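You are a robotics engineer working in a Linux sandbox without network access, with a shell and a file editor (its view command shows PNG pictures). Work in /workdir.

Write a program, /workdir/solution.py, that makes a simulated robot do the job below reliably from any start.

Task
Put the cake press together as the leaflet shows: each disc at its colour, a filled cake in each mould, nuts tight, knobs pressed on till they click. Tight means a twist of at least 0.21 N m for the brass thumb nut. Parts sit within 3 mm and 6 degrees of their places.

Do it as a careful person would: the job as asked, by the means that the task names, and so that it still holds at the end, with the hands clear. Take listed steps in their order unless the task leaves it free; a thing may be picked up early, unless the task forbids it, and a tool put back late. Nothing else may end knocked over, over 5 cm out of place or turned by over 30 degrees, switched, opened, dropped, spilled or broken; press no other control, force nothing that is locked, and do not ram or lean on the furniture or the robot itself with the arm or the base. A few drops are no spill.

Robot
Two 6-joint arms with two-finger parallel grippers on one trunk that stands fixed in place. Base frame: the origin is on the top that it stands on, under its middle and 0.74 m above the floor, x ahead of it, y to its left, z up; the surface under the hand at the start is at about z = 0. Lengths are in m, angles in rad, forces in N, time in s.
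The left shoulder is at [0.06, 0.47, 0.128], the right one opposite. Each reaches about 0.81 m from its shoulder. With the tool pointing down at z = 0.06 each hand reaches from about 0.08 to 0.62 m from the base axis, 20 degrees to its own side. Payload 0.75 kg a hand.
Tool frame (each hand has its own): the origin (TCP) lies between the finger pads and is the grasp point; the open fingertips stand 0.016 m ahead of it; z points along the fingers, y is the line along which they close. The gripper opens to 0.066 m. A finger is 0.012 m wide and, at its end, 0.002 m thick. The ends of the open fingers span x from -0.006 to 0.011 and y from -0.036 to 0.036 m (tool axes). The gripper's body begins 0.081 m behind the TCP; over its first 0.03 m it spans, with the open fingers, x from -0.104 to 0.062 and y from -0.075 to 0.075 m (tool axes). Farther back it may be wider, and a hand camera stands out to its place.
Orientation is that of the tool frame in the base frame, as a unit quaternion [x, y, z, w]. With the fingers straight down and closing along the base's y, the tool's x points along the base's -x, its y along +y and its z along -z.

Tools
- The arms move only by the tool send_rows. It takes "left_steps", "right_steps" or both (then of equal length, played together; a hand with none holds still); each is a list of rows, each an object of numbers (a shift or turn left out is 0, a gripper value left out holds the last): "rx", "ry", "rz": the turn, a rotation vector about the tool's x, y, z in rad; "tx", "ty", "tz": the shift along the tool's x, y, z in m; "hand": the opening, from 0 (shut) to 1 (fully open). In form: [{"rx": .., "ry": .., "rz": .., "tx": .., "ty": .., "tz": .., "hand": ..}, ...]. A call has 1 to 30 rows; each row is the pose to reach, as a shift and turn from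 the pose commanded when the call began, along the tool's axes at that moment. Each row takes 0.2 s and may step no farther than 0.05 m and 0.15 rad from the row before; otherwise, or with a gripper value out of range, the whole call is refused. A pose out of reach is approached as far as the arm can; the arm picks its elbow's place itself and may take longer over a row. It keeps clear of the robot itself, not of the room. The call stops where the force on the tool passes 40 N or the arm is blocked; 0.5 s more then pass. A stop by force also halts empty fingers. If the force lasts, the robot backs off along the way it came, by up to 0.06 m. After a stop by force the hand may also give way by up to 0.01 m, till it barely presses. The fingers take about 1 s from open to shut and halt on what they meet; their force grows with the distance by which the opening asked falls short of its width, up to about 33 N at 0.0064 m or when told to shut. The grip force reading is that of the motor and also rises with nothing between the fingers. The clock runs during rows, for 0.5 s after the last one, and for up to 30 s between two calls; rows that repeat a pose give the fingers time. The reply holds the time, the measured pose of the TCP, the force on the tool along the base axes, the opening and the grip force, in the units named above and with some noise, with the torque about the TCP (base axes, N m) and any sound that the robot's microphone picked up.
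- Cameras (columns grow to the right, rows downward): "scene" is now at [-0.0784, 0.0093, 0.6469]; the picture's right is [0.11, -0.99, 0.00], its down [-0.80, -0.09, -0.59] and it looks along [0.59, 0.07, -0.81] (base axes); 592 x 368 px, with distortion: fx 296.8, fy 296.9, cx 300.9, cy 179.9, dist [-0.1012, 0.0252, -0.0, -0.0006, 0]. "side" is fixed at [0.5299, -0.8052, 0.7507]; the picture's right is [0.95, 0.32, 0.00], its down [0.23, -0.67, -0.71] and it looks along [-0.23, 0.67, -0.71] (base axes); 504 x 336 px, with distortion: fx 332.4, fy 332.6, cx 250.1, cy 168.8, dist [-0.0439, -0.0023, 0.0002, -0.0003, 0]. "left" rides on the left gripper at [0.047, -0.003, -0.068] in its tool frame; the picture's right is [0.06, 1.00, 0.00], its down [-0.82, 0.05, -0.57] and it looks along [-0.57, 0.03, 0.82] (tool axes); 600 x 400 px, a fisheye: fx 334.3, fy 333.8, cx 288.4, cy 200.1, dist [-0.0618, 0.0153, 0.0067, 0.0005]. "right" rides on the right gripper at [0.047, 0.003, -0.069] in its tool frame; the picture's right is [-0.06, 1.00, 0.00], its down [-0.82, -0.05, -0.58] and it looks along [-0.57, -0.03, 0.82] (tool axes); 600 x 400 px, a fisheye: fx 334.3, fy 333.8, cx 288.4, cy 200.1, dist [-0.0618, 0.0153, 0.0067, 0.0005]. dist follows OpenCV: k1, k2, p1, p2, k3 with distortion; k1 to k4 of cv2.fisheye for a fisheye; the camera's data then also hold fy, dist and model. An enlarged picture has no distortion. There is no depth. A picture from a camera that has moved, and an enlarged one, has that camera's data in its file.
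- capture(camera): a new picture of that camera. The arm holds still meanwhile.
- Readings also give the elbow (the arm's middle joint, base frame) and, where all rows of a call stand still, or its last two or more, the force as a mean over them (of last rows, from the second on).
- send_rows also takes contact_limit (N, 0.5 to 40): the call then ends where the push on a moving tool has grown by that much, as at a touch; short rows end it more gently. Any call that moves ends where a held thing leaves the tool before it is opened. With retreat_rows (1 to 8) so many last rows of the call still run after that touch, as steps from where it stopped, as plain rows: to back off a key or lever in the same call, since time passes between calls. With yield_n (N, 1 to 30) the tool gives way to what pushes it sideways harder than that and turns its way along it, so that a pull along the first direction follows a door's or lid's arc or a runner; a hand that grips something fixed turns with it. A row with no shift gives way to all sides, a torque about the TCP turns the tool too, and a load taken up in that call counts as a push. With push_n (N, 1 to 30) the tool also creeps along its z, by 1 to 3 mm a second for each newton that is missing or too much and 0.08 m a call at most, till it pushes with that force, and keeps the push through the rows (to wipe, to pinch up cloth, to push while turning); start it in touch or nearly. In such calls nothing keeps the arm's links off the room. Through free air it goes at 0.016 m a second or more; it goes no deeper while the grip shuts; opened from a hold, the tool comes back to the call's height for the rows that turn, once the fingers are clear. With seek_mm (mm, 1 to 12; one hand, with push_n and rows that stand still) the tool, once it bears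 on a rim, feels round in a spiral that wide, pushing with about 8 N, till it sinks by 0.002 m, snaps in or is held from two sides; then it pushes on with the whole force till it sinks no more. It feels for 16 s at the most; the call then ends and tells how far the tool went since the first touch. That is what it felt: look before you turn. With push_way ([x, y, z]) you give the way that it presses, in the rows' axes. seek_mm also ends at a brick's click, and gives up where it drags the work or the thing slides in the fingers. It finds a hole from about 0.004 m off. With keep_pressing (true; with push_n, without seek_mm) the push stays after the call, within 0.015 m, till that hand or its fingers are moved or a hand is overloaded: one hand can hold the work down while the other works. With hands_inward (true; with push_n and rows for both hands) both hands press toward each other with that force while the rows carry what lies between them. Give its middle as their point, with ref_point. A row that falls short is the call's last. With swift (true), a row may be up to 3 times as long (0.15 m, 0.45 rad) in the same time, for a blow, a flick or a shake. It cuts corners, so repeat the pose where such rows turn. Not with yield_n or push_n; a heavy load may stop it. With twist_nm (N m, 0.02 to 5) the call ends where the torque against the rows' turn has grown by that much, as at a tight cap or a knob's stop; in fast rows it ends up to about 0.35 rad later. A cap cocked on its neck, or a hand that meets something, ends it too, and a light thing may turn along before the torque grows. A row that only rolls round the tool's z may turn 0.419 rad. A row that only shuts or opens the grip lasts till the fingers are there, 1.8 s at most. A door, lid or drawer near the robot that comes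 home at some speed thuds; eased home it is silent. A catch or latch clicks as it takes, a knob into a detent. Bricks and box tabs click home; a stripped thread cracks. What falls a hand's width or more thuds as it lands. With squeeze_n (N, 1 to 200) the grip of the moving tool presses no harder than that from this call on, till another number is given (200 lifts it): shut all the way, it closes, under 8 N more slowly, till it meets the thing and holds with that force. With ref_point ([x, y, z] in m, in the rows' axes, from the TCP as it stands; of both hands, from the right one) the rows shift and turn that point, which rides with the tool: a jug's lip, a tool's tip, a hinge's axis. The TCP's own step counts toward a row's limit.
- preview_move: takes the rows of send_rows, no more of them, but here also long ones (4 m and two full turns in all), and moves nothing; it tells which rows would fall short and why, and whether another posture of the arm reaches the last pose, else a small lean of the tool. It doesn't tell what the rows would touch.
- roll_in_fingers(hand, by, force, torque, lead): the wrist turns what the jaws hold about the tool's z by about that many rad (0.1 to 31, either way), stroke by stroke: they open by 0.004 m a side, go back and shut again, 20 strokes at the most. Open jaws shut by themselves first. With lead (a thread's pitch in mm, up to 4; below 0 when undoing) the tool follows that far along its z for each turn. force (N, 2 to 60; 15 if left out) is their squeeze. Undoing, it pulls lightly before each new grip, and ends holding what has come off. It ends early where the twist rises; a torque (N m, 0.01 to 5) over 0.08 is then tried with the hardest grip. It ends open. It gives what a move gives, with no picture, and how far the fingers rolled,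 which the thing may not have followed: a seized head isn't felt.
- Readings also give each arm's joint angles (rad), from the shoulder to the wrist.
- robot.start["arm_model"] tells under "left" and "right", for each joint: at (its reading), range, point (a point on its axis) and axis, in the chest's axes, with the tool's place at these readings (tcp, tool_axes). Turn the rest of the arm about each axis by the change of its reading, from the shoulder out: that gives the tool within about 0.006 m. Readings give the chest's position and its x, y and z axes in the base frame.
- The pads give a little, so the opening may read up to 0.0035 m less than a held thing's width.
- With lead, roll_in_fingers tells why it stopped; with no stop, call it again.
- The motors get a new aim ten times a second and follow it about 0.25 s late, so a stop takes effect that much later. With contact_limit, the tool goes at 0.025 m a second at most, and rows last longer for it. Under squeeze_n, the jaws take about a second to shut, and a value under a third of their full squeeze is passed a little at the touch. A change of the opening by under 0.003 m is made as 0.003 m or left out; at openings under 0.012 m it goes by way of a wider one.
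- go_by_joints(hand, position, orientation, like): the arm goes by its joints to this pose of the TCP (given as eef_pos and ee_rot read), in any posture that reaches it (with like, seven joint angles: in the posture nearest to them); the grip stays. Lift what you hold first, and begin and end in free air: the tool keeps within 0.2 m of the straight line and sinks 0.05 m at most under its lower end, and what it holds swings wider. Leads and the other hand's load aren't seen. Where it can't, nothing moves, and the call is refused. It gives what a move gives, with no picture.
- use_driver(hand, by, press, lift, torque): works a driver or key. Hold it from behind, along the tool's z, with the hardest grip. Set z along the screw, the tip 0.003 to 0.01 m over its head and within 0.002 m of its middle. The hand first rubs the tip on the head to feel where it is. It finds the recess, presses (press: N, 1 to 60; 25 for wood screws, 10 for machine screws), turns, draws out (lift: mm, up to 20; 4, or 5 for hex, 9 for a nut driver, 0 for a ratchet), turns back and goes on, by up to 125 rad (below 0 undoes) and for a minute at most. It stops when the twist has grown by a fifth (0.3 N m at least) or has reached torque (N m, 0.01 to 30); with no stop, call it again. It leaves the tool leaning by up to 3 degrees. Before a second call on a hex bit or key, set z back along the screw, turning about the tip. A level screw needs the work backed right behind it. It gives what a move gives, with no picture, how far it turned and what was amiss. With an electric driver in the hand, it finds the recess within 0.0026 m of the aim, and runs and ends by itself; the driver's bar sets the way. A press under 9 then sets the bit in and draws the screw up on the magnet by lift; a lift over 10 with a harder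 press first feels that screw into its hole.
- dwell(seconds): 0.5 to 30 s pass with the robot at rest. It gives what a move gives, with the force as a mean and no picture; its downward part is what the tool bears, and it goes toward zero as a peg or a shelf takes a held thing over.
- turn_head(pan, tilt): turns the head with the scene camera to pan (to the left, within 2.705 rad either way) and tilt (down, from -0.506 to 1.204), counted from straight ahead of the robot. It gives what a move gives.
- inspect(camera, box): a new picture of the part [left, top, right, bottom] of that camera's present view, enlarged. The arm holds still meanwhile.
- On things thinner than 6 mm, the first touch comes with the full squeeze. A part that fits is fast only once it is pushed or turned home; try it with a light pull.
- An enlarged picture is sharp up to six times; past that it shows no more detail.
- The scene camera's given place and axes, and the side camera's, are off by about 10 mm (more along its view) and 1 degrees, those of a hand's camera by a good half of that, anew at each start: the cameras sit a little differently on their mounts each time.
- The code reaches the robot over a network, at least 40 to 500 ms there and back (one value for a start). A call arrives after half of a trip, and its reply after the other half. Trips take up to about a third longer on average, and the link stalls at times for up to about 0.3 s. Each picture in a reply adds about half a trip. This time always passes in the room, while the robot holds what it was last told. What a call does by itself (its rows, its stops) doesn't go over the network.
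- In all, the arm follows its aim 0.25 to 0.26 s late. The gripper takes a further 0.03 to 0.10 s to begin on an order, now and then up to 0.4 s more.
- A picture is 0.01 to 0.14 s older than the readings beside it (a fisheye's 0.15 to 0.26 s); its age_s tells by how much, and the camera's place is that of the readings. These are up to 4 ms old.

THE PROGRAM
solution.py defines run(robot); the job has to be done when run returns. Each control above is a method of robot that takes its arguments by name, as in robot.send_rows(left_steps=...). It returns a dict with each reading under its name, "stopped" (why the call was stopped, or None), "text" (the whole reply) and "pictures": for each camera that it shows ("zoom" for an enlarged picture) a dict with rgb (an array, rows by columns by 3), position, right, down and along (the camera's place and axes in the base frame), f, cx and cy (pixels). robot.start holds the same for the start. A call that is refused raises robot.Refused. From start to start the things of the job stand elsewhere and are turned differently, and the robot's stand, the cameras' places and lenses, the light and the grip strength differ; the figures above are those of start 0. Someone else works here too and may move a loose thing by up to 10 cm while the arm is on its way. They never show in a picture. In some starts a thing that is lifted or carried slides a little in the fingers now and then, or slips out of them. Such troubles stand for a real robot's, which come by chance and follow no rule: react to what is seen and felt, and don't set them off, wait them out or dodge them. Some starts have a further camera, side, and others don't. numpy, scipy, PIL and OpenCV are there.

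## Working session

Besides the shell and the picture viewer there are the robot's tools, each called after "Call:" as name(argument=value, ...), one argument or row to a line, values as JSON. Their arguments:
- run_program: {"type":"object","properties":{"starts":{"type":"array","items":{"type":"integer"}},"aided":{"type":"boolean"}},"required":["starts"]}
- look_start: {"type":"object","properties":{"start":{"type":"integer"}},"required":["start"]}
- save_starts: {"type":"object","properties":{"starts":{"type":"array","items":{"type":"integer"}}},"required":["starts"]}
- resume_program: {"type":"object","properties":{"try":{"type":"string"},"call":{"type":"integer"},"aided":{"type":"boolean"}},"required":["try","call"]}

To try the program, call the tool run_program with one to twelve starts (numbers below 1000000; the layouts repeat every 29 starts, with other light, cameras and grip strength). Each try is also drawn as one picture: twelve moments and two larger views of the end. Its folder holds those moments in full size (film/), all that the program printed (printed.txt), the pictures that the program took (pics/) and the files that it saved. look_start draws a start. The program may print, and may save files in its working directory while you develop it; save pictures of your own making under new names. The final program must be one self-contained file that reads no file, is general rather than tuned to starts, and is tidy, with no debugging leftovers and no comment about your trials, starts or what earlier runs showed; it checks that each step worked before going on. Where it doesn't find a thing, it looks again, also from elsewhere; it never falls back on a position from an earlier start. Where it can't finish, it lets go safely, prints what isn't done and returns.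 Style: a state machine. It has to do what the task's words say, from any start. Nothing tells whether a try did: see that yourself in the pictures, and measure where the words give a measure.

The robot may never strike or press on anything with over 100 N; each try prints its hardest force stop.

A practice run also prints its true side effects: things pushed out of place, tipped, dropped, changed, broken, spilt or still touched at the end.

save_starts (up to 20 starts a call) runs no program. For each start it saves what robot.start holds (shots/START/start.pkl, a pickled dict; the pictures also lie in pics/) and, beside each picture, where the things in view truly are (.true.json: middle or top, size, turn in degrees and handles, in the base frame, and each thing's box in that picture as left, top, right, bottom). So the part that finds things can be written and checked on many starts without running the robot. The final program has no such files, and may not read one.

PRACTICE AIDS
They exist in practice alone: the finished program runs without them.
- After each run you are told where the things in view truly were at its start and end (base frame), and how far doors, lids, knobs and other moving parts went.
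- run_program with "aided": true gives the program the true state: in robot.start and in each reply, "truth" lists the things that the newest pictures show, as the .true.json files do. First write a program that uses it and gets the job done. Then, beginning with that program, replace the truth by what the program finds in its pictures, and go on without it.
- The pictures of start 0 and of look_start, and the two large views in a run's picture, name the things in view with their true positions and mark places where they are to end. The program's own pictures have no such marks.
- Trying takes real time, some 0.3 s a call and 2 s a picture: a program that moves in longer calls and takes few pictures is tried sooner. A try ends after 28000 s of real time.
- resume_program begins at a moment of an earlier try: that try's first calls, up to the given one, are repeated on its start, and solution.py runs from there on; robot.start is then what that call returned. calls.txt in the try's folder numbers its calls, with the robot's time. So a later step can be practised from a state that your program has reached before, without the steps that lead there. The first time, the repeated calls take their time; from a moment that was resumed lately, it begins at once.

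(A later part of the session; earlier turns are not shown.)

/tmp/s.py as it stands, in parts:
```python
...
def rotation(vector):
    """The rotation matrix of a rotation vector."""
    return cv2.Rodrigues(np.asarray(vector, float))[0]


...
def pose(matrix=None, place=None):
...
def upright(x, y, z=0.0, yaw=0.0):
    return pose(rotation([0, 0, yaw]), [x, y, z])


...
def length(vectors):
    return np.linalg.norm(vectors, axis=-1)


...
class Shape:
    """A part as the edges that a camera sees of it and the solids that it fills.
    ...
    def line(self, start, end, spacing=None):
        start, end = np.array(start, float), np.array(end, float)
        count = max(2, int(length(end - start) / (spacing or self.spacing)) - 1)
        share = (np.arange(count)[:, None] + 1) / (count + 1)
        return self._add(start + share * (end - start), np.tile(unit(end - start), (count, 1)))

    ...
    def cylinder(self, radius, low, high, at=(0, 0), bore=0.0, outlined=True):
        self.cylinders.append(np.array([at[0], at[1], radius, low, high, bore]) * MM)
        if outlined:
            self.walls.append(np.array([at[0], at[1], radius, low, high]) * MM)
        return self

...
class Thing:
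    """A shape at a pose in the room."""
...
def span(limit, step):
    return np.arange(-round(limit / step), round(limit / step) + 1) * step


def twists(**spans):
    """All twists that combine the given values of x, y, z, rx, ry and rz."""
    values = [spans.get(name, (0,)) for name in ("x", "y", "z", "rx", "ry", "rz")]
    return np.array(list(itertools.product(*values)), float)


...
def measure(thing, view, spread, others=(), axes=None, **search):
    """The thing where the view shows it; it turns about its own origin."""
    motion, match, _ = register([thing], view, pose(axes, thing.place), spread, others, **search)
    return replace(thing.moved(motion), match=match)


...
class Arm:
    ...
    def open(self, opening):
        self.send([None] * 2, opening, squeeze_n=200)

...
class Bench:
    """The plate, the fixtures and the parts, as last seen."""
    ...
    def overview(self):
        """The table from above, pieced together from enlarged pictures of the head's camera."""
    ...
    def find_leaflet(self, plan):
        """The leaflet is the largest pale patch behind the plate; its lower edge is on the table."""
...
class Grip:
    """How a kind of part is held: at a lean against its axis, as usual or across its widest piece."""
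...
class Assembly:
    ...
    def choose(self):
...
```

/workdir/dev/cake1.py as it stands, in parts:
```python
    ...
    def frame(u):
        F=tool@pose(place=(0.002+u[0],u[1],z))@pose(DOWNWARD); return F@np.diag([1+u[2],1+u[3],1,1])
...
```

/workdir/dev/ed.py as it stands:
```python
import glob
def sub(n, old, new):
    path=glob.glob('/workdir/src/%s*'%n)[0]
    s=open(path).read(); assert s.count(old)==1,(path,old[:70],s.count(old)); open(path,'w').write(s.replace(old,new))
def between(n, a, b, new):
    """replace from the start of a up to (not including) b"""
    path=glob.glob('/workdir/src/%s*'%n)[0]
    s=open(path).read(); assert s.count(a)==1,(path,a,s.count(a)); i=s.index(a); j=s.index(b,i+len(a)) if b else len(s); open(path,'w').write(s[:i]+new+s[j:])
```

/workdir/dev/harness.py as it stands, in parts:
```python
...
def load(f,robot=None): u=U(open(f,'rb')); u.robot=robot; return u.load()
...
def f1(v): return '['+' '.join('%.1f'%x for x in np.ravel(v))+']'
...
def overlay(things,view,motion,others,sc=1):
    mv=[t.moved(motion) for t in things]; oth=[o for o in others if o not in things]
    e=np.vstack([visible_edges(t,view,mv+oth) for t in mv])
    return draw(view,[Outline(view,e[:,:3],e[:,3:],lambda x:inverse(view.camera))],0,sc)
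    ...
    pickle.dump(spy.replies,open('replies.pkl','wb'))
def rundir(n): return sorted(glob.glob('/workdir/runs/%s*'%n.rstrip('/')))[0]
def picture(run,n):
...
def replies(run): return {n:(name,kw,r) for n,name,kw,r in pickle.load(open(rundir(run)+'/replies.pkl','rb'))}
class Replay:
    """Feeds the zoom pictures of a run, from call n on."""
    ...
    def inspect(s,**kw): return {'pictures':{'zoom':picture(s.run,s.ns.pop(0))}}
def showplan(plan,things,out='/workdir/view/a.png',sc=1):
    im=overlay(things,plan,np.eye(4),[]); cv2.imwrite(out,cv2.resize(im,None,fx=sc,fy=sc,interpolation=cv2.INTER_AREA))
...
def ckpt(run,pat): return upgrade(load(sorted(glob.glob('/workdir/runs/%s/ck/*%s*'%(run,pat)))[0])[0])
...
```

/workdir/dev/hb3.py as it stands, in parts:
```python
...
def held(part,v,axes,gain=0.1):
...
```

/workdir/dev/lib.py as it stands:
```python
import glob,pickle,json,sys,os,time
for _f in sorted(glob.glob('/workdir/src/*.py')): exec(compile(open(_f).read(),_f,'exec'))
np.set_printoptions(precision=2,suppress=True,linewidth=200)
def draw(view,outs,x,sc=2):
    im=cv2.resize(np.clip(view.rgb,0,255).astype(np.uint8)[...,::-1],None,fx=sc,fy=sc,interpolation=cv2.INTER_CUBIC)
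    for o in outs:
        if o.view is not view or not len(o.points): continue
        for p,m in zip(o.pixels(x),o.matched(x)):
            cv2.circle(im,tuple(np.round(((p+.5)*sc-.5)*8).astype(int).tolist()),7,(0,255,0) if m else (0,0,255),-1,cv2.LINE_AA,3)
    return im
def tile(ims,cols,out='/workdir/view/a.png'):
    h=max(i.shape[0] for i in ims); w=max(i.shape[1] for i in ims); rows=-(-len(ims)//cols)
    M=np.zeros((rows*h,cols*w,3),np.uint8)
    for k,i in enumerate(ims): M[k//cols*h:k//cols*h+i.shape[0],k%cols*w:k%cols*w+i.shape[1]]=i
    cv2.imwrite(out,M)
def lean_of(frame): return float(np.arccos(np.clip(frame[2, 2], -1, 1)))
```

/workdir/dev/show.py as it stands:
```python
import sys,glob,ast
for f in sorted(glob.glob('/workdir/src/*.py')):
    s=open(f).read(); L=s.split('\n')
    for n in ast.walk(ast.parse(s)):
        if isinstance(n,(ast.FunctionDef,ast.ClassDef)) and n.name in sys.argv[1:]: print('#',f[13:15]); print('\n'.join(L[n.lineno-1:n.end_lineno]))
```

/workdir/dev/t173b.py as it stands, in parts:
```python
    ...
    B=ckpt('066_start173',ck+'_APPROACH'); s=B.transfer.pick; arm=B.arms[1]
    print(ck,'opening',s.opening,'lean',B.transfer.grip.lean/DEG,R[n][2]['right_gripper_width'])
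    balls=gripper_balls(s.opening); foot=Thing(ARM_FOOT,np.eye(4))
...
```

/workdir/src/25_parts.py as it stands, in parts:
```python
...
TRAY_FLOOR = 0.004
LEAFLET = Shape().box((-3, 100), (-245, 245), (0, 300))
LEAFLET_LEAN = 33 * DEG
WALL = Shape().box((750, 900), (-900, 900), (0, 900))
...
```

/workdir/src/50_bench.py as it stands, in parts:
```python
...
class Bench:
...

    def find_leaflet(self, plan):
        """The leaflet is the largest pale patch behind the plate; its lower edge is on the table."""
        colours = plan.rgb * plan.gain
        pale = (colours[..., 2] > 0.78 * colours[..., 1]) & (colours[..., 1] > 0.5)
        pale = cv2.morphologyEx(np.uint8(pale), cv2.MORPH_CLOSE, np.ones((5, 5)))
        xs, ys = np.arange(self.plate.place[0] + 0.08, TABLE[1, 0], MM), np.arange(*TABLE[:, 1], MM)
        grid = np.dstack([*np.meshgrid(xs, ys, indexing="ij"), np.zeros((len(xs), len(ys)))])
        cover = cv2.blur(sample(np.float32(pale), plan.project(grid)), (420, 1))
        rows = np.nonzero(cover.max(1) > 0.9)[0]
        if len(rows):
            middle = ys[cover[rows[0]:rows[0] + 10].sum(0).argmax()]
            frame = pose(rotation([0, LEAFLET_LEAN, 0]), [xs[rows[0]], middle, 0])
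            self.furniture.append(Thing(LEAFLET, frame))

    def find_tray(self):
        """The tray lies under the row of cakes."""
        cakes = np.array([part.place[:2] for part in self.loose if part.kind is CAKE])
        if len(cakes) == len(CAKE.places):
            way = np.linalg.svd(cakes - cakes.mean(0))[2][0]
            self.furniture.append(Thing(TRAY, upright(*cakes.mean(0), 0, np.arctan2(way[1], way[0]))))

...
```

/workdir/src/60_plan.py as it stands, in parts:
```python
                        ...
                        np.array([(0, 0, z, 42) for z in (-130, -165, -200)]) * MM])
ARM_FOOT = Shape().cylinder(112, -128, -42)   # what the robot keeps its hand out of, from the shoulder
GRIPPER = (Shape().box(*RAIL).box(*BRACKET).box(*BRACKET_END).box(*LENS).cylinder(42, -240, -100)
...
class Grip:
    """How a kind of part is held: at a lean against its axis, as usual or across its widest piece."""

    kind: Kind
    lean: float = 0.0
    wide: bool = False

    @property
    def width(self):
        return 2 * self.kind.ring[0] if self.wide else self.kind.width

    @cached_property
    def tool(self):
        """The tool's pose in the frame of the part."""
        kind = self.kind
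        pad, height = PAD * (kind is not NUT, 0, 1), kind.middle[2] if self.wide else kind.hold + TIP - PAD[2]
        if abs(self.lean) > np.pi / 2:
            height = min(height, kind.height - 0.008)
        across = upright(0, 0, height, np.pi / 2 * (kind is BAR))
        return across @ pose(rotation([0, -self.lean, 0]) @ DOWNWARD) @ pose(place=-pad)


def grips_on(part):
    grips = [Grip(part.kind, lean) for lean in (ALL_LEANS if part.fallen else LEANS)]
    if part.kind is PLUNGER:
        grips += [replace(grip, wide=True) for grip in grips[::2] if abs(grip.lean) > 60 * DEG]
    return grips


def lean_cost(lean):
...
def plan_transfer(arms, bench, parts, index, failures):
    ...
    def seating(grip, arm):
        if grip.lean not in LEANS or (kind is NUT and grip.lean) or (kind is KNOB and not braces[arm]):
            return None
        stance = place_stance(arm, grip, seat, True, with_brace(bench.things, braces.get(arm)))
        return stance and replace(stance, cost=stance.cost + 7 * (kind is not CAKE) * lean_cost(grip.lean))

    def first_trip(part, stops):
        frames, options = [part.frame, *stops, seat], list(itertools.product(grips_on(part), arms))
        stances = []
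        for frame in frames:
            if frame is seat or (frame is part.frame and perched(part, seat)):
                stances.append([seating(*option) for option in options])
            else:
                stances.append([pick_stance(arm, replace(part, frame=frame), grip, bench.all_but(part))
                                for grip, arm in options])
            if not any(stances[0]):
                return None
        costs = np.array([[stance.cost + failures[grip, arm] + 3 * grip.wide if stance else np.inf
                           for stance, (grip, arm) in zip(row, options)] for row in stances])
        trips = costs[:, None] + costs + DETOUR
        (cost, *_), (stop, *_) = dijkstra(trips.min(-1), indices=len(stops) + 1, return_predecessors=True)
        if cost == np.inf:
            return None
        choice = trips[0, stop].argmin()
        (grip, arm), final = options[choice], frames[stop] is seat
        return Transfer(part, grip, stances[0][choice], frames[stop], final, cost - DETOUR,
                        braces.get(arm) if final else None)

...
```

```bash
cd /workdir/dev; cat > e.py <<'E'
from ed import *
sub('25','LEAFLET = Shape().box((-3, 100), (-245, 245), (0, 300))','LEAFLET = Shape(6).box((0, 100), (-210, 210), (0, 297)).line((0, -210, 0), (0, 210, 0))')
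sub('25','LEAFLET_LEAN = 33 * DEG','for edge in (-210, 210):\n    LEAFLET.line((0, edge, 0), (0, edge, 297))\nLEAFLET_LEAN = 33 * DEG')
E
python e.py; cat > tleaf.py <<'E'
from harness import *
ims=[]
for d in sorted(glob.glob('/workdir/runs/06[56]_*')):
    run=os.path.basename(d); A=ckpt(run,'0003_SURVEY'); b=A.bench; b.robot=Replay(run,3)
    plan=b.overview(); b.find_leaflet(plan); L=b.furniture[-1]
    t=time.time()
    s=measure(L,plan,(0.03,0.03,0,0,0.03,0.2),trials=twists(x=span(.024,.003),y=span(.036,.003),rz=span(10*DEG,DEG)),blur=3,tries=3)
    e=Rotation.from_matrix(s.frame[:3,:3]).as_euler('ZYX',degrees=True)
    print(run,f1(L.place*1e3),f1(s.place*1e3),f1(e),'%.2f'%s.match,'%.1fs'%(time.time()-t))
    im=overlay([s],plan,np.eye(4),[]); ims.append(cv2.resize(im[:420,300:1080],None,fx=.5,fy=.5,interpolation=cv2.INTER_AREA))
cv2.imwrite('/workdir/view/a.png',np.vstack([np.hstack(ims[i:i+4]) for i in (0,4,8,12)]))
E
python tleaf.py
```

```text
065_start157 [477.5 46.0 0.0] [471.9 37.4 0.0] [1.8 27.8 -0.1] 0.81 0.3s
065_start158 [518.4 -15.0 0.0] [512.2 -10.2 0.0] [-1.9 27.5 0.1] 0.78 0.3s
065_start159 [508.3 48.0 0.0] [503.6 50.3 0.0] [-1.4 27.8 0.1] 0.84 0.3s
065_start160 [520.3 -44.0 0.0] [518.8 -41.6 0.0] [-0.4 27.5 0.0] 0.79 0.3s
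065_start161 [477.6 -90.0 0.0] [475.2 -86.4 0.0] [-0.4 28.0 0.0] 0.83 0.3s
065_start162 [570.3 -143.0 0.0] [574.2 -139.2 0.0] [-5.2 31.2 0.1] 0.48 0.3s
065_start163 [556.4 21.0 0.0] [557.9 23.2 0.0] [-5.1 32.1 0.0] 0.48 0.3s
065_start164 [500.5 5.0 0.0] [497.8 0.7 0.0] [1.1 27.8 -0.1] 0.81 0.3s
065_start165 [521.3 65.0 0.0] [520.8 64.5 0.0] [-0.0 28.3 0.0] 0.86 0.3s
065_start166 [526.4 -125.0 0.0] [520.1 -116.2 -0.0] [-2.0 34.2 -0.0] 0.78 0.3s
065_start167 [510.4 -42.0 0.0] [502.3 -44.2 -0.0] [2.7 34.0 0.0] 0.80 0.3s
065_start168 [477.5 16.0 0.0] [476.9 17.6 0.0] [-0.4 27.8 0.0] 0.82 0.3s
066_start169 [522.3 64.0 0.0] [521.4 64.4 0.0] [0.1 27.9 -0.0] 0.80 0.3s
066_start170 [487.4 10.0 0.0] [476.5 1.8 0.0] [3.3 28.2 -0.2] 0.84 0.3s
066_start171 [471.6 -34.0 0.0] [471.2 -34.5 0.0] [-0.0 28.0 0.0] 0.84 0.3s
066_start172 [529.5 -97.0 0.0] [522.2 -107.0 -0.0] [2.3 34.1 0.0] 0.79 0.3s
066_start173 [528.4 -46.0 0.0] [527.0 -46.4 0.0] [0.3 27.9 -0.0] 0.79 0.3s
066_start174 [521.3 -34.0 0.0] [521.1 -34.4 0.0] [-0.0 27.6 0.0] 0.83 0.3s
066_start175 [526.3 2.0 0.0] [519.8 6.8 0.0] [-2.1 27.6 0.1] 0.85 0.3s
066_start176 [525.3 69.0 0.0] [523.0 70.0 0.0] [-0.9 28.0 0.0] 0.82 0.3s
066_start177 [524.5 -4.0 0.0] [520.1 -0.1 0.0] [-1.7 27.8 0.1] 0.83 0.3s
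066_start178 [467.5 -75.0 0.0] [462.3 -76.6 -0.0] [1.9 33.3 0.0] 0.81 0.3s
066_start179 [520.4 -20.0 0.0] [514.3 -15.0 0.0] [-2.0 27.6 0.1] 0.83 0.3s
066_start180 [521.5 64.0 0.0] [516.5 58.0 0.0] [2.0 27.7 -0.1] 0.85 0.3s
```

View /workdir/view/a.png

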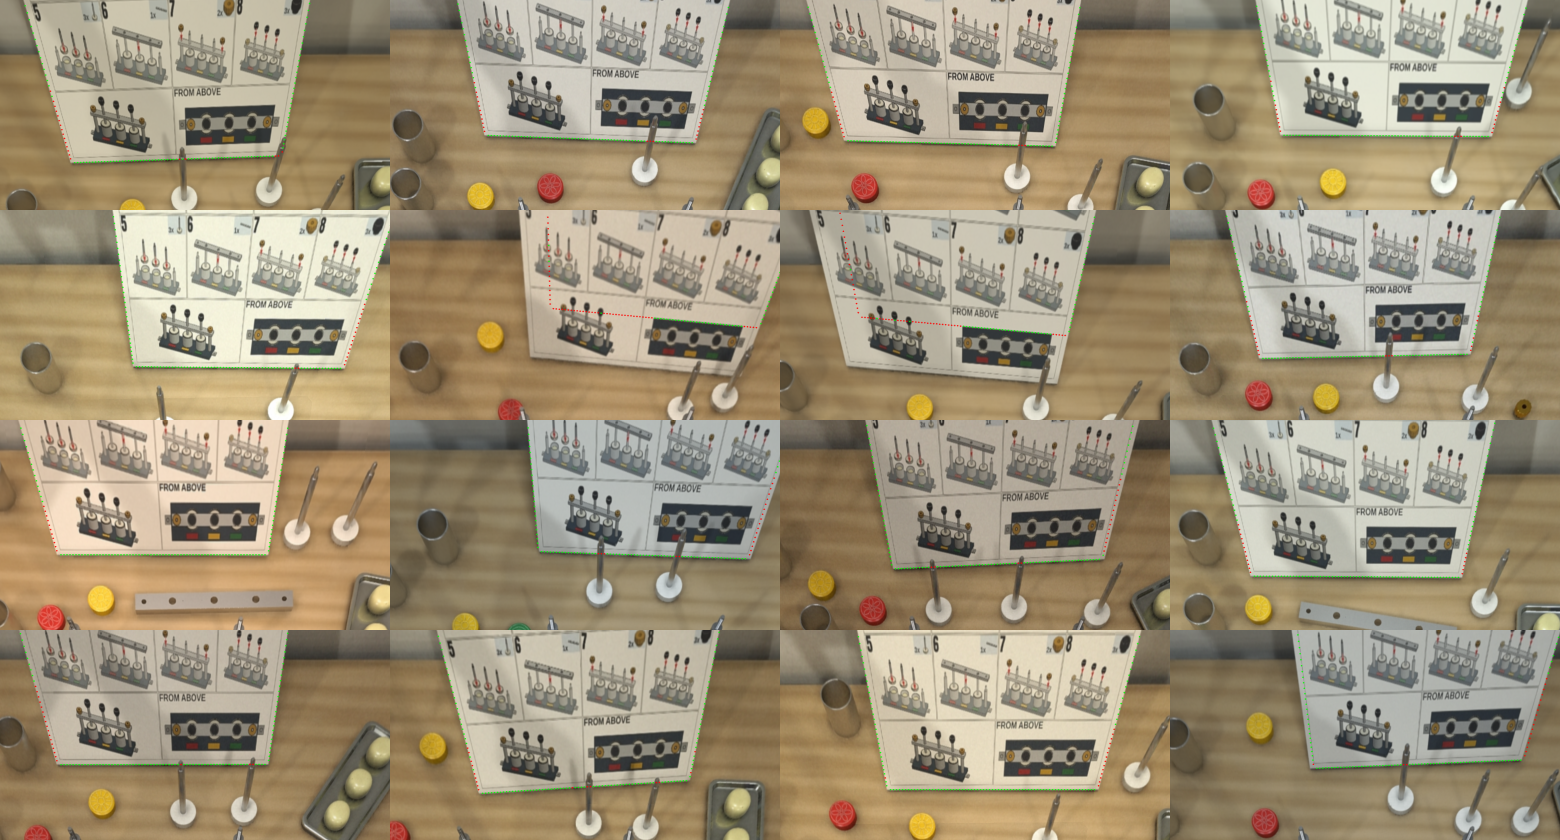

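```bash
cd /workdir/dev; cat > tleaf2.py <<'E'
from harness import *
def shape(h):
    s=Shape(6).box((0,100),(-h,h),(0,297)).line((0,-h,0),(0,h,0))
    for e in(-h,h): s.line((0,e,0),(0,e,297))
    return s
for run in ('065_start157','065_start160','065_start165','066_start170','066_start174','066_start178'):
    A=ckpt(run,'0003_SURVEY'); b=A.bench; b.robot=Replay(run,3)
    plan=b.overview(); b.find_leaflet(plan); L=b.furniture[-1]; line=''
    for h in (200,202,204,206,208):
        best=None
        for lean in (22,25,28,31):
            t=Thing(shape(h),pose(rotation([0,lean*DEG,0]),L.place))
            s=measure(t,plan,(0.03,0.03,0,0,0.05,0.2),trials=twists(x=span(.018,.003),y=span(.018,.003),rz=span(5*DEG,DEG)),blur=3,tries=2)
            if not best or s.match>best.match: best=s
        line+=' | %d %.1f %.2f'%(h,Rotation.from_matrix(best.frame[:3,:3]).as_euler('ZYX',degrees=True)[1],best.match)
    print(run,line)
E
python tleaf2.py; python -c "
import json;d=json.load(open('/workdir/start0/pics/000_side.json'));print(d)" | cut -c1-400
```

```text
065_start157  | 200 25.2 0.89 | 202 27.9 0.92 | 204 31.1 0.91 | 206 28.8 0.94 | 208 30.7 0.92
065_start160  | 200 24.1 0.90 | 202 26.9 0.89 | 204 31.0 0.92 | 206 29.0 0.92 | 208 30.9 0.94
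065_start165  | 200 26.2 0.93 | 202 27.6 0.93 | 204 31.8 0.93 | 206 27.9 0.94 | 208 31.4 0.94
066_start170  | 200 25.5 0.89 | 202 29.7 0.89 | 204 31.3 0.89 | 206 29.7 0.91 | 208 31.0 0.91
066_start174  | 200 24.2 0.89 | 202 29.6 0.92 | 204 31.0 0.92 | 206 29.4 0.92 | 208 30.7 0.93
066_start178  | 200 25.8 0.85 | 202 28.0 0.92 | 204 30.8 0.92 | 206 27.7 0.93 | 208 30.5 0.93
{'position': [0.5299, -0.8052, 0.7507], 'right': [0.9473, 0.3202, 0.0], 'down': [0.226, -0.6686, -0.7085], 'along': [-0.2269, 0.6712, -0.7057], 'f': 332.4, 'cx': 250.1, 'cy': 168.8, 'fy': 332.6, 'dist': [-0.0439, -0.0023, 0.0002, -0.0003, 0], 'model': 'radial', 'age_s': 0.083}
```

```bash
cd /workdir/dev; cat > e.py <<'E'
from ed import *
between('25','LEAFLET = Shape(6)','WALL =','''LEAFLET = (Shape(6).box((0, 100), (-211, 211), (0, 300)).line((0, -207, 0), (0, 207, 0))
           .line((0, -207, 0), (0, -207, 250)).line((0, 207, 0), (0, 207, 250)))
LEAFLET_LEAN = 30 * DEG
''')
between('50','    def find_leaflet','    def find_tray','''    def find_leaflet(self, plan):
        """The leaflet leans back behind the plate."""
        guess = Thing(LEAFLET, pose(rotation([0, LEAFLET_LEAN, 0]), (0.52, 0, 0)))
        trials = twists(x=span(0.1, 0.005), y=span(0.2, 0.005), rz=span(9 * DEG, 1.5 * DEG))
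        leaflet = measure(guess, plan, (0.1, 0.2, 0, 0, 0, 0.2), trials=trials, blur=4, tries=6)
        if leaflet.match > 0.4:
            self.furniture.append(leaflet)

''')
E
python e.py; cat > tleaf.py <<'E'
from harness import *
ims=[]
for d in sorted(glob.glob('/workdir/runs/06[456]_*')):
    run=os.path.basename(d); b=Bench(Replay(run,0))
    plan=b.overview(); t=time.time(); b.find_leaflet(plan); s=b.furniture[-1]
    e=Rotation.from_matrix(s.frame[:3,:3]).as_euler('ZYX',degrees=True)
    print(run,f1(s.place*1e3),f1(e),'%.2f'%s.match,'%.1fs'%(time.time()-t))
    im=overlay([s],plan,np.eye(4),[]); ims.append(cv2.resize(im[:420,300:1080],None,fx=.34,fy=.34,interpolation=cv2.INTER_AREA))
cv2.imwrite('/workdir/view/a.png',np.vstack([np.hstack(ims[i:i+6]) for i in range(0,36,6)]))
E
python tleaf.py; python show.py promising likeness
```

```text
064_start145 [521.7 -30.3 -0.0] [-0.0 30.0 0.0] 0.93 1.1s
064_start146 [520.5 12.4 -0.0] [-2.3 30.0 -0.0] 0.94 1.1s
064_start147 [523.0 75.2 0.0] [-1.0 30.0 0.0] 0.94 1.1s
064_start148 [520.1 -4.5 0.0] [-1.8 30.0 -0.0] 0.93 1.1s
064_start149 [462.3 -84.2 0.0] [1.9 30.0 -0.0] 0.91 1.1s
064_start150 [513.6 -19.4 0.0] [-2.1 30.0 0.0] 0.94 0.9s
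064_start151 [516.7 53.4 -0.0] [2.1 30.0 -0.0] 0.94 1.1s
064_start152 [470.8 10.9 0.0] [-0.0 30.0 -0.0] 0.93 1.1s
064_start153 [460.3 -124.5 -0.0] [2.0 30.0 0.0] 0.91 1.1s
064_start154 [520.8 18.3 0.0] [-0.7 30.0 0.0] 0.94 1.1s
064_start155 [523.5 78.8 -0.0] [-1.9 30.0 -0.0] 0.93 1.0s
064_start156 [480.7 -68.8 0.0] [0.1 30.0 -0.0] 0.87 1.0s
065_start157 [471.8 42.7 -0.0] [1.9 30.0 -0.0] 0.94 1.0s
065_start158 [512.5 -5.0 -0.0] [-2.1 30.0 -0.0] 0.93 1.0s
065_start159 [503.8 55.9 -0.0] [-1.5 30.0 -0.0] 0.93 1.0s
065_start160 [518.9 -37.0 -0.0] [-0.4 30.0 0.0] 0.90 1.0s
065_start161 [475.2 -91.7 0.0] [-0.4 30.0 -0.0] 0.93 1.0s
065_start162 [476.8 -104.7 0.0] [-5.3 30.0 -0.0] 0.86 1.0s
065_start163 [461.3 51.6 -0.0] [-4.9 30.0 -0.0] 0.92 1.0s
065_start164 [497.9 -3.8 0.0] [1.2 30.0 -0.0] 0.91 0.9s
065_start165 [520.8 61.0 0.0] [-0.0 30.0 0.0] 0.94 0.9s
065_start166 [520.2 -114.1 -0.0] [-2.0 30.0 0.0] 0.90 0.9s
065_start167 [502.2 -42.4 -0.0] [2.6 30.0 0.0] 0.92 0.9s
065_start168 [477.0 22.8 -0.0] [-0.4 30.0 -0.0] 0.94 1.0s
066_start169 [521.4 60.7 0.0] [0.1 30.0 0.0] 0.92 1.0s
066_start170 [476.2 6.0 0.0] [3.6 30.0 -0.0] 0.91 1.0s
066_start171 [471.2 -39.5 0.0] [-0.0 30.0 -0.0] 0.94 1.0s
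066_start172 [521.8 -96.2 -0.0] [2.3 30.0 0.0] 0.93 1.0s
066_start173 [527.1 -52.1 -0.0] [0.3 30.0 0.0] 0.91 1.0s
066_start174 [521.0 -39.3 0.0] [-0.1 30.0 -0.0] 0.87 1.0s
066_start175 [520.0 12.2 -0.0] [-2.2 30.0 -0.0] 0.94 1.0s
066_start176 [522.9 66.5 0.0] [-1.0 30.0 0.0] 0.94 1.0s
066_start177 [519.9 -4.2 0.0] [-1.8 30.0 0.0] 0.92 1.0s
066_start178 [462.6 -84.5 -0.0] [1.9 30.0 0.0] 0.91 1.0s
066_start179 [514.5 -9.9 -0.0] [-2.1 30.0 -0.0] 0.93 1.0s
066_start180 [516.7 54.0 0.0] [2.2 30.0 0.0] 0.94 1.0s
# 30
    def likeness(self, trials, blur):
        """How well the outline runs along edges of the picture, for each trial of the unknowns."""
        scores = []
        ends = np.stack([self.points, self.points + 1e-5 * self.tangents])[:, None]
        for batch in np.array_split(trials, len(trials) // 500 + 1):
            frames = np.array([self.placing(trial) for trial in batch])
            pixels, ahead = self.view.pixels(ends @ frames[:, :3, :3].transpose(0, 2, 1)
                                             + frames[:, None, :3, 3])
            scores.append(self.view.agreement(pixels, (ahead - pixels)[..., ::-1] * (1, -1), blur).sum(1))
        return np.concatenate(scores)
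# 30
    def promising(self, trials, blur, count):
        """The trials that look most like the picture, each well apart from the better ones."""
        chosen = []
        for trial in trials[np.argsort(-self.likeness(trials, blur))[:40 * count]]:
            if len(chosen) < count and all(length(self.pixels(trial) - self.pixels(other)).mean() > 2 * blur
                                           for other in chosen):
                chosen.append(trial)
        return chosen
```

```bash
cd /workdir/dev; sed -i 's/for h in (200,202,204,206,208)/for h in (211,212,213,214,216)/; s/L=b.furniture\[-1\]; line/L=b.furniture[-1]; line/; s/for lean in (22,25,28,31)/for lean in (30,)/; s/line+=.*/line+=" | %d %.1f %.2f y%.0f"%(h,Rotation.from_matrix(best.frame[:3,:3]).as_euler("ZYX",degrees=True)[1],best.match,best.place[1]*1e3)/' tleaf2.py; python tleaf2.py
```

```text
065_start157  | 211 28.8 0.92 y38 | 212 30.4 0.92 y38 | 213 31.9 0.90 y38 | 214 33.4 0.77 y38 | 216 31.0 0.76 y42
065_start160  | 211 28.6 0.94 y-42 | 212 30.5 0.94 y-42 | 213 32.4 0.90 y-42 | 214 34.0 0.78 y-42 | 216 30.0 0.75 y-38
065_start165  | 211 29.5 0.95 y65 | 212 31.4 0.95 y65 | 213 33.1 0.90 y66 | 214 34.4 0.77 y66 | 216 30.5 0.76 y61
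066_start170  | 211 29.4 0.92 y2 | 212 31.0 0.93 y2 | 213 32.6 0.85 y1 | 214 34.0 0.73 y1 | 216 29.9 0.72 y6
066_start174  | 211 28.8 0.94 y-35 | 212 30.8 0.94 y-35 | 213 32.6 0.89 y-35 | 214 34.2 0.77 y-35 | 216 30.3 0.75 y-31
066_start178  | 211 28.8 0.93 y-79 | 212 30.3 0.94 y-80 | 213 31.7 0.88 y-80 | 214 32.9 0.80 y-81 | 216 30.0 0.74 y-75
```

```bash
cd /workdir/dev; cat > e.py <<'E'
from ed import *
between('25','LEAFLET = (Shape(6)','WALL =','''LEAFLET = (Shape(6).box((0, 100), (-212, 212), (0, 300)).line((0, -212, 0), (0, 212, 0))
           .line((0, -212, 0), (0, -212, 250)).line((0, 212, 0), (0, 212, 250)))
LEAFLET_LEAN = 30.5 * DEG
''')
sub('60','ARM_FOOT = Shape().cylinder(112, -128, -42)','ARM_FOOT = Shape().cylinder(115, -128, -42)')
sub('60','''    """How a kind of part is held: at a lean against its axis, as usual or across its widest piece."""

    kind: Kind
    lean: float = 0.0
    wide: bool = False
''','''    """How a kind of part is held: at a lean against its axis, and maybe in a makeshift way."""

    kind: Kind
    lean: float = 0.0
    wide: bool = False      # across its widest piece
    shallow: bool = False   # with the edges of the fingers only, which keeps them off what is behind it

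    @property
    def makeshift(self):
        return self.wide or self.shallow
''')
sub('60','''        across = upright(0, 0, height, np.pi / 2 * (kind is BAR))
''','''        across = upright((0.009 - pad[0]) * self.shallow, 0, height, np.pi / 2 * (kind is BAR))
''')
sub('60','''if abs(grip.lean) > 60 * DEG]
''','''if abs(grip.lean) > 60 * DEG]
    if part.kind in (NUT, KNOB):
        grips += [Grip(part.kind, lean, shallow=True) for lean in LEANS if lean < 0]
''')
sub('60','''        if grip.lean not in LEANS or (kind is NUT and grip.lean) or (kind is KNOB and not braces[arm]):
''','''        unfit = grip.makeshift or grip.lean not in LEANS or (kind is NUT and grip.lean)
        if unfit or (kind is KNOB and not braces[arm]):
''')
sub('60','stance.cost + failures[grip, arm] + 3 * grip.wide if','stance.cost + failures[grip, arm] ** 2 + 3 * grip.makeshift if')
E
python e.py; cat > t173c.py <<'E'
from harness import *
def refit(A,run):
    b=Bench(Replay(run,0)); plan=b.overview(); b.find_leaflet(plan)
    A.bench.furniture=[t for t in A.bench.furniture if not(t.shape is LEAFLET)]+[b.furniture[-1]]
for run,ck in (('066_start173','0747_CHOOSE'),('066_start173','0805_CHOOSE'),('066_start170','0452_CHOOSE')):
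    A=ckpt(run,ck); refit(A,run); A.failures=Counter(); A.setbacks=Counter(); t=time.time()
    try: A.choose(); T=A.transfer; print(run,T.grip.lean/DEG,T.grip.shallow,T.pick.arm.hand,T.final,f1(T.goal[:3,3]*1e3),'cost %.1f pick %.1f'%(T.cost,T.pick.cost),T.pick.opening,'%.1fs'%(time.time()-t))
    except Setback as e: print(run,e)
E
python t173c.py
```

```text
066_start173 -10.0 True right False [130.0 -10.0 0.0] cost 15.9 pick 5.3 0.043000000000000003 4.3s
066_start173 -10.0 True right False [130.0 -10.0 0.0] cost 15.4 pick 4.8 0.043000000000000003 4.2s
066_start170 -20.0 False right True [299.4 -17.2 30.0] cost 5.6 pick 3.7 0.062 0.7s
```

```bash
cd /workdir/dev
cat > script.py <<'E'
b=A.bench; b.furniture=[t for t in b.furniture if t.shape is not LEAFLET]; A.use(None); b.find_leaflet(b.overview())
A.setbacks=Counter(); A.failures=Counter(); job=A.job
n=len(b.seated)
go(A,spy,lambda A:len(A.bench.seated)>n)
E
echo "066_start170 0452_CHOOSE" > resume.txt
```

```text
(no output)
```

Call:
resume_program(
  try="066_start170",
  call=452,
  aided=true,
)

```text
start 170: the program ran to its end; ended at 1104 s after 186 calls; force stops 0; side effects: none; picture: runs/070_start170/film.png
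truly, at the start (base frame, m): red pattern disc middle [0.375, 0.375, 0.007], turned -65.0 degrees; tall ring mould middle [0.285, 0.484, 0.025], turned 4.0 degrees; filled cake middle [0.283, -0.291, 0.017], turned -92.0 degrees; plunger middle [0.06, 0.096, 0.057], turned 83.0 degrees; yellow pattern disc middle [0.549, 0.3, 0.007], turned 170.0 degrees; tall ring mould middle [0.376, 0.468, 0.025], turned 160.0 degrees; filled cake middle [0.358, -0.294, 0.017], turned -22.0 degrees; plunger middle [0.389, -0.119, 0.057], turned -163.0 degrees; green pattern disc middle [0.246, 0.313, 0.007], turned 93.0 degrees; tall ring mould middle [0.55, 0.451, 0.025], turned 136.0 degrees; filled cake middle [0.433, -0.297, 0.017], turned 48.0 degrees; plunger middle [0.398, -0.007, 0.057], turned 116.0 degrees; guide bar middle [0.21, 0.059, 0.006], turned -89.0 degrees; black knob middle [0.082, 0.289, 0.014], turned 88.0 degrees; black knob middle [0.006, 0.286, 0.014], turned -85.0 degrees; black knob middle [0.217, 0.42, 0.014], turned -161.0 degrees
truly, at the end (base frame, m): red pattern disc middle [0.3, 0.148, 0.023], turned -86.0 degrees; tall ring mould middle [0.3, -0.017, 0.041], turned -54.0 degrees; filled cake middle [0.299, 0.148, 0.043], turned 113.0 degrees; plunger middle [0.06, 0.096, 0.057], turned 83.0 degrees; yellow pattern disc middle [0.299, 0.066, 0.023], turned 27.0 degrees; tall ring mould middle [0.3, 0.066, 0.041], turned 101.0 degrees; filled cake middle [0.299, 0.066, 0.043], turned 29.0 degrees; plunger middle [0.389, -0.119, 0.057], turned -163.0 degrees; green pattern disc middle [0.299, -0.017, 0.023], turned 52.0 degrees; tall ring mould middle [0.3, 0.148, 0.041], turned 88.0 degrees; filled cake middle [0.298, -0.019, 0.054],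 turned 161.0 degrees; plunger middle [0.398, -0.007, 0.057], turned 116.0 degrees; guide bar middle [0.21, 0.059, 0.006], turned -89.0 degrees; black knob middle [0.082, 0.289, 0.014], turned 88.0 degrees; black knob middle [0.006, 0.286, 0.014], turned -85.0 degrees; black knob middle [0.217, 0.42, 0.014], turned -161.0 degrees
Setback in VERIFY_CAKE: the cake does not lie right in its mould
```

```bash
cd /workdir; cut -c1-170 runs/070_start170/log.txt | head -120
```

```text
CHOOSE #461 t=0 cpu=0.7 cake 2 right final from [582.8 -246.0 -0.0] lean 20 cost 5.6
    ov1 find_part cake m=0.91 [-1.5 -0.5 -0.0 0.0 -0.0 -0.0]
    ov2 find_part cake m=0.89 [-1.0 0.3 0.0 0.0 -0.0 -0.0]
  APPROACH #461 t=808 cpu=0.3 
  GRASP #469 t=815 cpu=0.0 w=41.6 part-goal [279.9 -229.2 -16.1]
    ov3 part_in_fingers cake m=0.84 [-1.0 -0.0 -0.0 -0.0 0.0 -0.0]
    ov4 part_in_fingers cake m=0.90 [-0.8 -0.0 -0.0 -0.0 0.0 -0.0]
    ov5 part_in_fingers cake m=0.84 [-0.9 -0.0 -0.0 -0.0 0.0 -0.0]
  CARRY #472 t=840 cpu=1.4 w=41.6 part-goal [0.3 -0.8 49.2]
    ov6 part_in_fingers cake m=0.89 [-0.8 -0.0 -0.0 -0.0 0.0 -0.0]
    ov7 find_receiver mould m=0.00 [0.0 0.0 0.0 0.0 0.0 0.0]
    ov8 part_in_fingers cake m=0.80 [-0.4 -0.0 -0.0 -0.0 0.0 -0.0]
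    ov9 find_receiver mould m=0.00 [0.0 0.0 0.0 0.0 0.0 0.0]
  ALIGN #482 t=847 cpu=0.2 w=41.6 part-goal [0.1 0.8 40.0]
  SINK_CAKE #489 t=856 cpu=0.0 
  VIEW_CAKE #493 t=864 cpu=0.7 
    ov10 find_receiver mould m=0.78 [0.8 -0.7 0.0 0.0 -0.0 0.0]
    ov11 cake_in cake m=0.39 [-0.4 -5.2 -0.0 0.0 -0.0 0.0]
  VERIFY_CAKE #496 t=864 cpu=0.1 part-goal [0.5 -5.6 -0.0] tilt 0.0 TRUE [-2.4 -5.8 11.0] tilt 90
  LEVEL_CAKE #497 t=873 cpu=0.0 
  VIEW_CAKE #501 t=878 cpu=0.7 
    ov12 find_receiver mould m=0.81 [0.3 0.3 0.0 0.0 -0.0 0.0]
    ov13 cake_in cake m=0.38 [0.2 -5.0 -0.0 0.0 0.0 0.0]
  VERIFY_CAKE #504 t=878 cpu=0.1 part-goal [1.3 -5.1 -0.0] tilt 0.0 TRUE [-1.4 -5.8 11.0] tilt 90
  CENTRE_CAKE #505 t=903 cpu=0.1 
  VIEW_CAKE #518 t=908 cpu=0.7 
    ov14 find_receiver mould m=0.84 [0.2 -0.6 0.0 0.0 -0.0 -0.0]
    ov15 cake_in cake m=0.47 [0.2 -3.8 -0.0 0.0 0.0 -0.0]
  VERIFY_CAKE #521 t=908 cpu=0.1 part-goal [0.3 -4.4 -0.0] tilt 0.0 TRUE [-2.4 -4.8 11.0] tilt 90
  LEVEL_CAKE #522 t=917 cpu=0.0 
  VIEW_CAKE #526 t=922 cpu=0.6 
    ov16 find_receiver mould m=0.86 [-0.1 -0.2 0.0 0.0 -0.0 0.0]
    ov17 cake_in cake m=0.45 [0.4 -3.4 0.0 0.0 0.0 -0.0]
  VERIFY_CAKE #529 t=922 cpu=0.1 part-goal [0.5 -4.1 0.0] tilt 0.0 TRUE [-1.4 -3.8 11.0] tilt 90
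  CENTRE_CAKE #530 t=949 cpu=0.1 
  VIEW_CAKE #544 t=953 cpu=0.7 
    ov18 find_receiver mould m=0.86 [0.5 0.0 0.0 0.0 -0.0 -0.0]
    ov19 cake_in cake m=0.50 [0.0 -2.3 0.0 0.0 0.0 0.0]
  VERIFY_CAKE #547 t=953 cpu=0.1 part-goal [0.5 -2.3 0.0] tilt 0.0 TRUE [-1.4 -2.8 11.0] tilt 90
  LEVEL_CAKE #548 t=962 cpu=0.0 
  VIEW_CAKE #552 t=968 cpu=0.7 
    ov20 find_receiver mould m=0.85 [-0.4 -0.3 0.0 0.0 -0.0 0.0]
    ov21 cake_in cake m=0.50 [2.9 -3.0 0.0 0.0 0.0 -0.0]
!! Setback in VERIFY_CAKE: the cake does not lie right in its mould
  VERIFY_CAKE #555 t=968 cpu=0.1 part-goal [3.0 -3.3 0.0] tilt 0.0 TRUE [-0.4 -2.8 11.0] tilt 90
  RECOVER #556 t=970 cpu=0.0 
  SURVEY #558 t=980 cpu=1.9 
  CALIBRATE #570 t=980 cpu=0.0 
  SEARCH #570 t=980 cpu=0.0 
CHOOSE #570 t=980 cpu=0.0 
  VIEW_CAKE #570 t=995 cpu=0.8 
    ov22 find_receiver mould m=0.81 [-0.2 0.1 0.0 0.0 -0.0 -0.0]
    ov23 cake_in cake m=0.46 [1.9 -2.4 0.0 0.0 0.0 0.0]
  VERIFY_CAKE #574 t=995 cpu=0.1 part-goal [1.7 -2.6 0.0] tilt 0.0 TRUE [-0.4 -2.8 11.0] tilt 90
  LEVEL_CAKE #575 t=1004 cpu=0.0 
  VIEW_CAKE #579 t=1010 cpu=0.7 
    ov24 find_receiver mould m=0.79 [0.6 0.9 0.0 0.0 -0.0 -0.0]
    ov25 cake_in cake m=0.47 [-0.7 -1.6 -0.0 0.0 -0.0 0.0]
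  VERIFY_CAKE #582 t=1010 cpu=0.1 part-goal [-0.3 -0.8 -0.0] tilt 0.0 TRUE [-0.4 -2.8 11.0] tilt 90
  CENTRE_CAKE #583 t=1036 cpu=0.1 
  VIEW_CAKE #597 t=1041 cpu=0.7 
    ov26 find_receiver mould m=0.81 [-0.4 -0.8 0.0 0.0 -0.0 -0.0]
    ov27 cake_in cake m=0.45 [2.8 -2.3 0.0 0.0 0.0 -0.0]
  VERIFY_CAKE #600 t=1041 cpu=0.1 part-goal [2.4 -3.1 0.0] tilt 0.0 TRUE [-0.4 -2.8 11.0] tilt 90
  LEVEL_CAKE #601 t=1049 cpu=0.0 
  VIEW_CAKE #605 t=1055 cpu=0.7 
    ov28 find_receiver mould m=0.82 [-0.2 -0.2 0.0 0.0 -0.0 -0.0]
    ov29 cake_in cake m=0.50 [3.3 -1.9 -0.0 0.0 0.0 0.0]
  VERIFY_CAKE #608 t=1055 cpu=0.1 part-goal [2.7 -2.8 -0.0] tilt 0.0 TRUE [-0.4 -2.8 11.0] tilt 90
  CENTRE_CAKE #609 t=1085 cpu=0.2 
  VIEW_CAKE #626 t=1089 cpu=0.7 
    ov30 find_receiver mould m=0.86 [0.4 0.4 0.0 0.0 -0.0 0.0]
    ov31 cake_in cake m=0.50 [2.1 -2.4 0.0 0.0 0.0 -0.0]
  VERIFY_CAKE #629 t=1089 cpu=0.1 part-goal [2.6 -2.1 0.0] tilt 0.0 TRUE [-0.4 -1.8 11.0] tilt 90
  LEVEL_CAKE #630 t=1098 cpu=0.0 
  VIEW_CAKE #634 t=1104 cpu=0.7 
    ov32 find_receiver mould m=0.82 [-0.5 0.6 0.0 0.0 -0.0 0.0]
    ov33 cake_in cake m=0.51 [2.2 -2.3 0.0 0.0 0.0 -0.0]
  VERIFY_CAKE #637 t=1104 cpu=0.1 part-goal [2.1 -1.3 0.0] tilt 0.0 TRUE [-1.4 -1.8 11.0] tilt 90
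  ACCEPT #638 t=1104 cpu=0.0 
```

```bash
cd /workdir/dev; cat > sc.py <<'E'
"""sc.py RUNPAT: cake release details"""
from harness import *
for d in sorted(glob.glob('/workdir/runs/%s*'%sys.argv[1])):
    run=os.path.basename(d); R=replies(run); cks=sorted(glob.glob(d+'/ck/*'))
    for i,f in enumerate(cks):
        if 'SINK_CAKE' not in f: continue
        A=load(f)[0]; n=int(os.path.basename(f)[:4]); m=int(os.path.basename(cks[i+1])[:4]); arm=A.arm; g=A.transfer.goal[:3,3]; line=''
        for k in range(n,m+1):
            r=R[k][2]; c=[t for t in r.get('truth',[]) if 'cake' in t['name'] and length(np.array(t['centre'])[:2]-g[:2])<.02]
            if c and R[k][0]!='capture': line+=' | %.0f %s t%d'%(r[arm.hand+'_gripper_width']*1e3,','.join('%.0f'%x for x in (np.array(c[0]['centre'])-g)*1e3),c[0]['tilt'])
        print(run[:3],run[9:],'lean %3.0f'%(A.transfer.grip.lean/DEG),'held',f1(arm.held.centre*1e3),line)
E
python sc.py 070; python sc.py 066 | cut -c1-230
```

```text
070 170 lean -20 held [0.8 -0.0 15.8]  | 42 1,0,31 t1 | 44 1,-4,24 t90 | 22 2,-1,24 t91 | 22 2,0,46 t91
066 169 lean  30 held [3.4 0.0 14.7]  | 42 3,-2,52 t1 | 42 2,-2,33 t0 | 43 -0,0,13 t0 | 0 -0,0,13 t0 | 0 -0,0,13 t0
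066 169 lean -10 held [0.7 0.0 15.9]  | 42 2,0,52 t0 | 42 1,0,29 t0 | 43 1,0,13 t0 | 0 1,0,13 t0 | 0 1,0,13 t0
066 169 lean   0 held [1.6 -0.1 14.8]  | 41 1,-1,30 t0 | 41 1,-2,29 t0 | 42 -0,-1,13 t0 | 0 -0,-1,13 t0 | 0 -0,-1,13 t0
066 170 lean -30 held [0.4 0.0 15.5]  | 41 2,0,30 t1 | 43 -0,0,13 t0 | 0 -0,0,13 t0 | 0 -0,0,13 t0
066 170 lean  10 held [2.2 -0.0 14.6]  | 41 2,0,31 t0 | 43 4,1,13 t0 | 0 4,1,13 t0 | 0 4,1,13 t0
066 171 lean   0 held [3.2 -0.0 16.2]  | 42 1,-0,51 t0 | 42 1,-0,29 t0 | 44 4,1,13 t0 | 0 4,1,13 t0 | 0 4,1,13 t0
066 171 lean   0 held [1.3 0.0 15.2]  | 41 0,-1,51 t1 | 41 0,-1,29 t1 | 42 4,-0,13 t0 | 0 4,-0,13 t0 | 0 4,-0,13 t0
066 171 lean   0 held [1.8 -0.0 15.5]  | 40 1,1,29 t0 | 40 0,-1,28 t0 | 42 -3,1,13 t0 | 0 -3,1,13 t0 | 0 -3,1,13 t0
066 172 lean -10 held [1.1 -0.0 15.1]  | 40 1,-1,31 t0 | 40 -0,-0,32 t0 | 42 1,-0,13 t0 | 0 1,-0,13 t0 | 0 1,-0,13 t0
066 172 lean   0 held [1.0 0.0 14.8]  | 41 1,-0,30 t0 | 42 1,-1,13 t0 | 0 1,-1,13 t0 | 0 1,-1,13 t0
066 172 lean   0 held [3.3 -0.1 14.5]  | 41 0,-0,51 t0 | 41 0,-0,31 t0 | 44 2,2,13 t0 | 0 2,2,13 t0 | 0 2,2,13 t0
066 173 lean  10 held [2.5 -0.0 14.2]  | 40 2,1,30 t0 | 42 3,-1,13 t0 | 0 3,-1,13 t0 | 0 3,-1,13 t0
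066 173 lean   0 held [2.2 -0.1 14.2]  | 41 -0,-0,52 t0 | 41 1,-1,29 t0 | 41 1,-1,31 t0 | 43 -2,-0,13 t0 | 0 -2,-0,13 t0 | 0 -2,-0,13 t0
066 173 lean   0 held [2.1 -0.0 15.5]  | 42 1,-1,51 t0 | 42 2,-1,28 t0 | 43 3,-4,13 t0 | 0 3,-4,13 t0 | 0 3,-4,13 t0
066 174 lean  10 held [3.2 0.0 15.5]  | 41 1,1,49 t0 | 40 1,1,28 t0 | 40 1,1,28 t1 | 39 1,1,28 t1 | 39 1,-0,28 t0 | 40 3,-1,13 t0 | 0 3,-1,13 t0 | 0 3,-1,13 t0
066 174 lean   0 held [1.7 0.0 15.3]  | 42 2,-0,29 t0 | 42 2,-0,29 t0 | 40 3,-0,29 t0 | 40 2,-0,30 t0 | 44 -0,1,13 t0 | 0 -0,1,13 t0 | 0 -0,1,13 t0
066 174 lean   0 held [1.8 -0.0 14.2]  | 41 1,-1,29 t0 | 41 2,-2,27 t0 | 40 2,-2,27 t0 | 40 1,-2,29 t0 | 43 -1,-3,13 t0 | 0 -1,-3,13 t0 | 0 -1,-3,13 t0
066 175 lean  20 held [2.5 0.0 14.8]  | 41 2,-0,51 t0 | 40 1,-0,30 t0 | 42 1,-1,13 t0 | 0 1,-1,13 t0 | 0 1,-1,13 t0
066 175 lean   0 held [2.1 -0.0 15.3]  | 40 2,-2,50 t0 | 40 1,-2,29 t0 | 42 1,-2,13 t0 | 0 1,-2,13 t0 | 0 1,-2,13 t0
066 175 lean   0 held [2.0 -0.0 15.3]  | 41 3,-1,28 t0 | 42 2,-0,13 t0 | 0 2,-0,13 t0 | 0 2,-0,13 t0
066 176 lean  30 held [5.1 0.0 15.0]  | 42 2,0,52 t0 | 42 2,1,34 t0 | 41 1,0,32 t1 | 41 1,1,31 t1 | 41 2,0,32 t0 | 39 1,1,31 t1 | 39 1,0,31 t1 | 39 1,-1,31 t1 | 39 1,-1,31 t1 | 39 1,0,32 t1 | 42 4,-2,13 t0 | 0 4,-2,13 t0 | 0 4,-2,
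066 176 lean  10 held [0.3 -0.0 15.2]  | 41 1,-1,34 t0 | 41 -0,-1,32 t0 | 41 1,0,33 t0 | 42 2,1,13 t0 | 0 2,1,13 t0 | 0 2,1,13 t0
066 176 lean   0 held [1.1 -0.0 14.6]  | 42 2,-2,50 t0 | 42 2,-1,30 t0 | 42 2,-2,30 t0 | 40 2,-2,30 t0 | 40 2,-2,30 t0 | 42 -1,0,13 t0 | 0 -1,-1,13 t0 | 0 -1,-1,13 t0
066 177 lean  10 held [3.3 -0.0 14.4]  | 42 1,-0,31 t0 | 44 2,1,13 t0 | 0 2,1,13 t0 | 0 2,1,13 t0
066 177 lean   0 held [1.5 -0.0 14.8]  | 41 1,-0,51 t1 | 41 1,-0,30 t1 | 41 1,-0,30 t1 | 43 3,-1,13 t0 | 0 3,-1,13 t0 | 0 3,-1,13 t0
066 177 lean   0 held [1.7 -0.0 15.1]  | 41 1,-1,28 t1 | 42 0,-3,13 t0 | 0 0,-3,13 t0 | 0 0,-3,13 t0
066 178 lean  10 held [3.1 0.0 14.4]  | 42 -0,1,51 t0 | 42 1,2,31 t1 | 44 1,1,13 t0 | 0 1,1,13 t0 | 0 1,1,13 t0
066 178 lean   0 held [2.4 -0.0 15.6]  | 41 -0,-1,28 t0 | 41 -0,-0,29 t0 | 43 -1,2,13 t0 | 0 -1,2,13 t0 | 0 -1,2,13 t0
066 178 lean   0 held [1.9 -0.0 15.5]  | 41 1,-2,29 t1 | 43 3,-3,13 t0 | 0 3,-3,13 t0 | 0 3,-3,13 t0
066 179 lean  10 held [2.7 -0.0 15.0]  | 41 -0,-1,31 t0 | 41 1,-0,32 t0 | 41 -0,-2,31 t0 | 44 -1,-2,13 t0 | 0 -1,-2,13 t0 | 0 -1,-2,13 t0
066 179 lean   0 held [3.3 -0.0 15.7]  | 42 1,-0,50 t0 | 42 1,-1,29 t0 | 43 -0,2,13 t0 | 0 -0,2,13 t0 | 0 -0,2,13 t0
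066 179 lean   0 held [3.4 0.1 15.0]  | 42 2,-0,30 t0 | 44 5,2,13 t0 | 0 5,2,13 t0 | 0 5,2,13 t0
066 180 lean  10 held [2.5 -0.0 15.3]  | 42 2,-0,51 t1 | 40 1,-0,31 t0 | 40 2,1,31 t1 | 43 -1,-0,13 t0 | 0 -1,-1,13 t0 | 0 -1,-1,13 t0
066 180 lean   0 held [1.5 -0.0 14.6]  | 40 -0,-1,51 t1 | 40 -0,-1,29 t1 | 42 -0,-2,13 t0 | 1 -0,-2,13 t0 | 1 -0,-2,13 t0
066 180 lean   0 held [2.2 -0.1 15.0]  | 42 0,-0,28 t1 | 42 0,-0,28 t1 | 41 0,-0,29 t1 | 41 0,-0,30 t0 | 44 -2,2,13 t0 | 0 -2,2,13 t0 | 0 -2,2,13 t0
```

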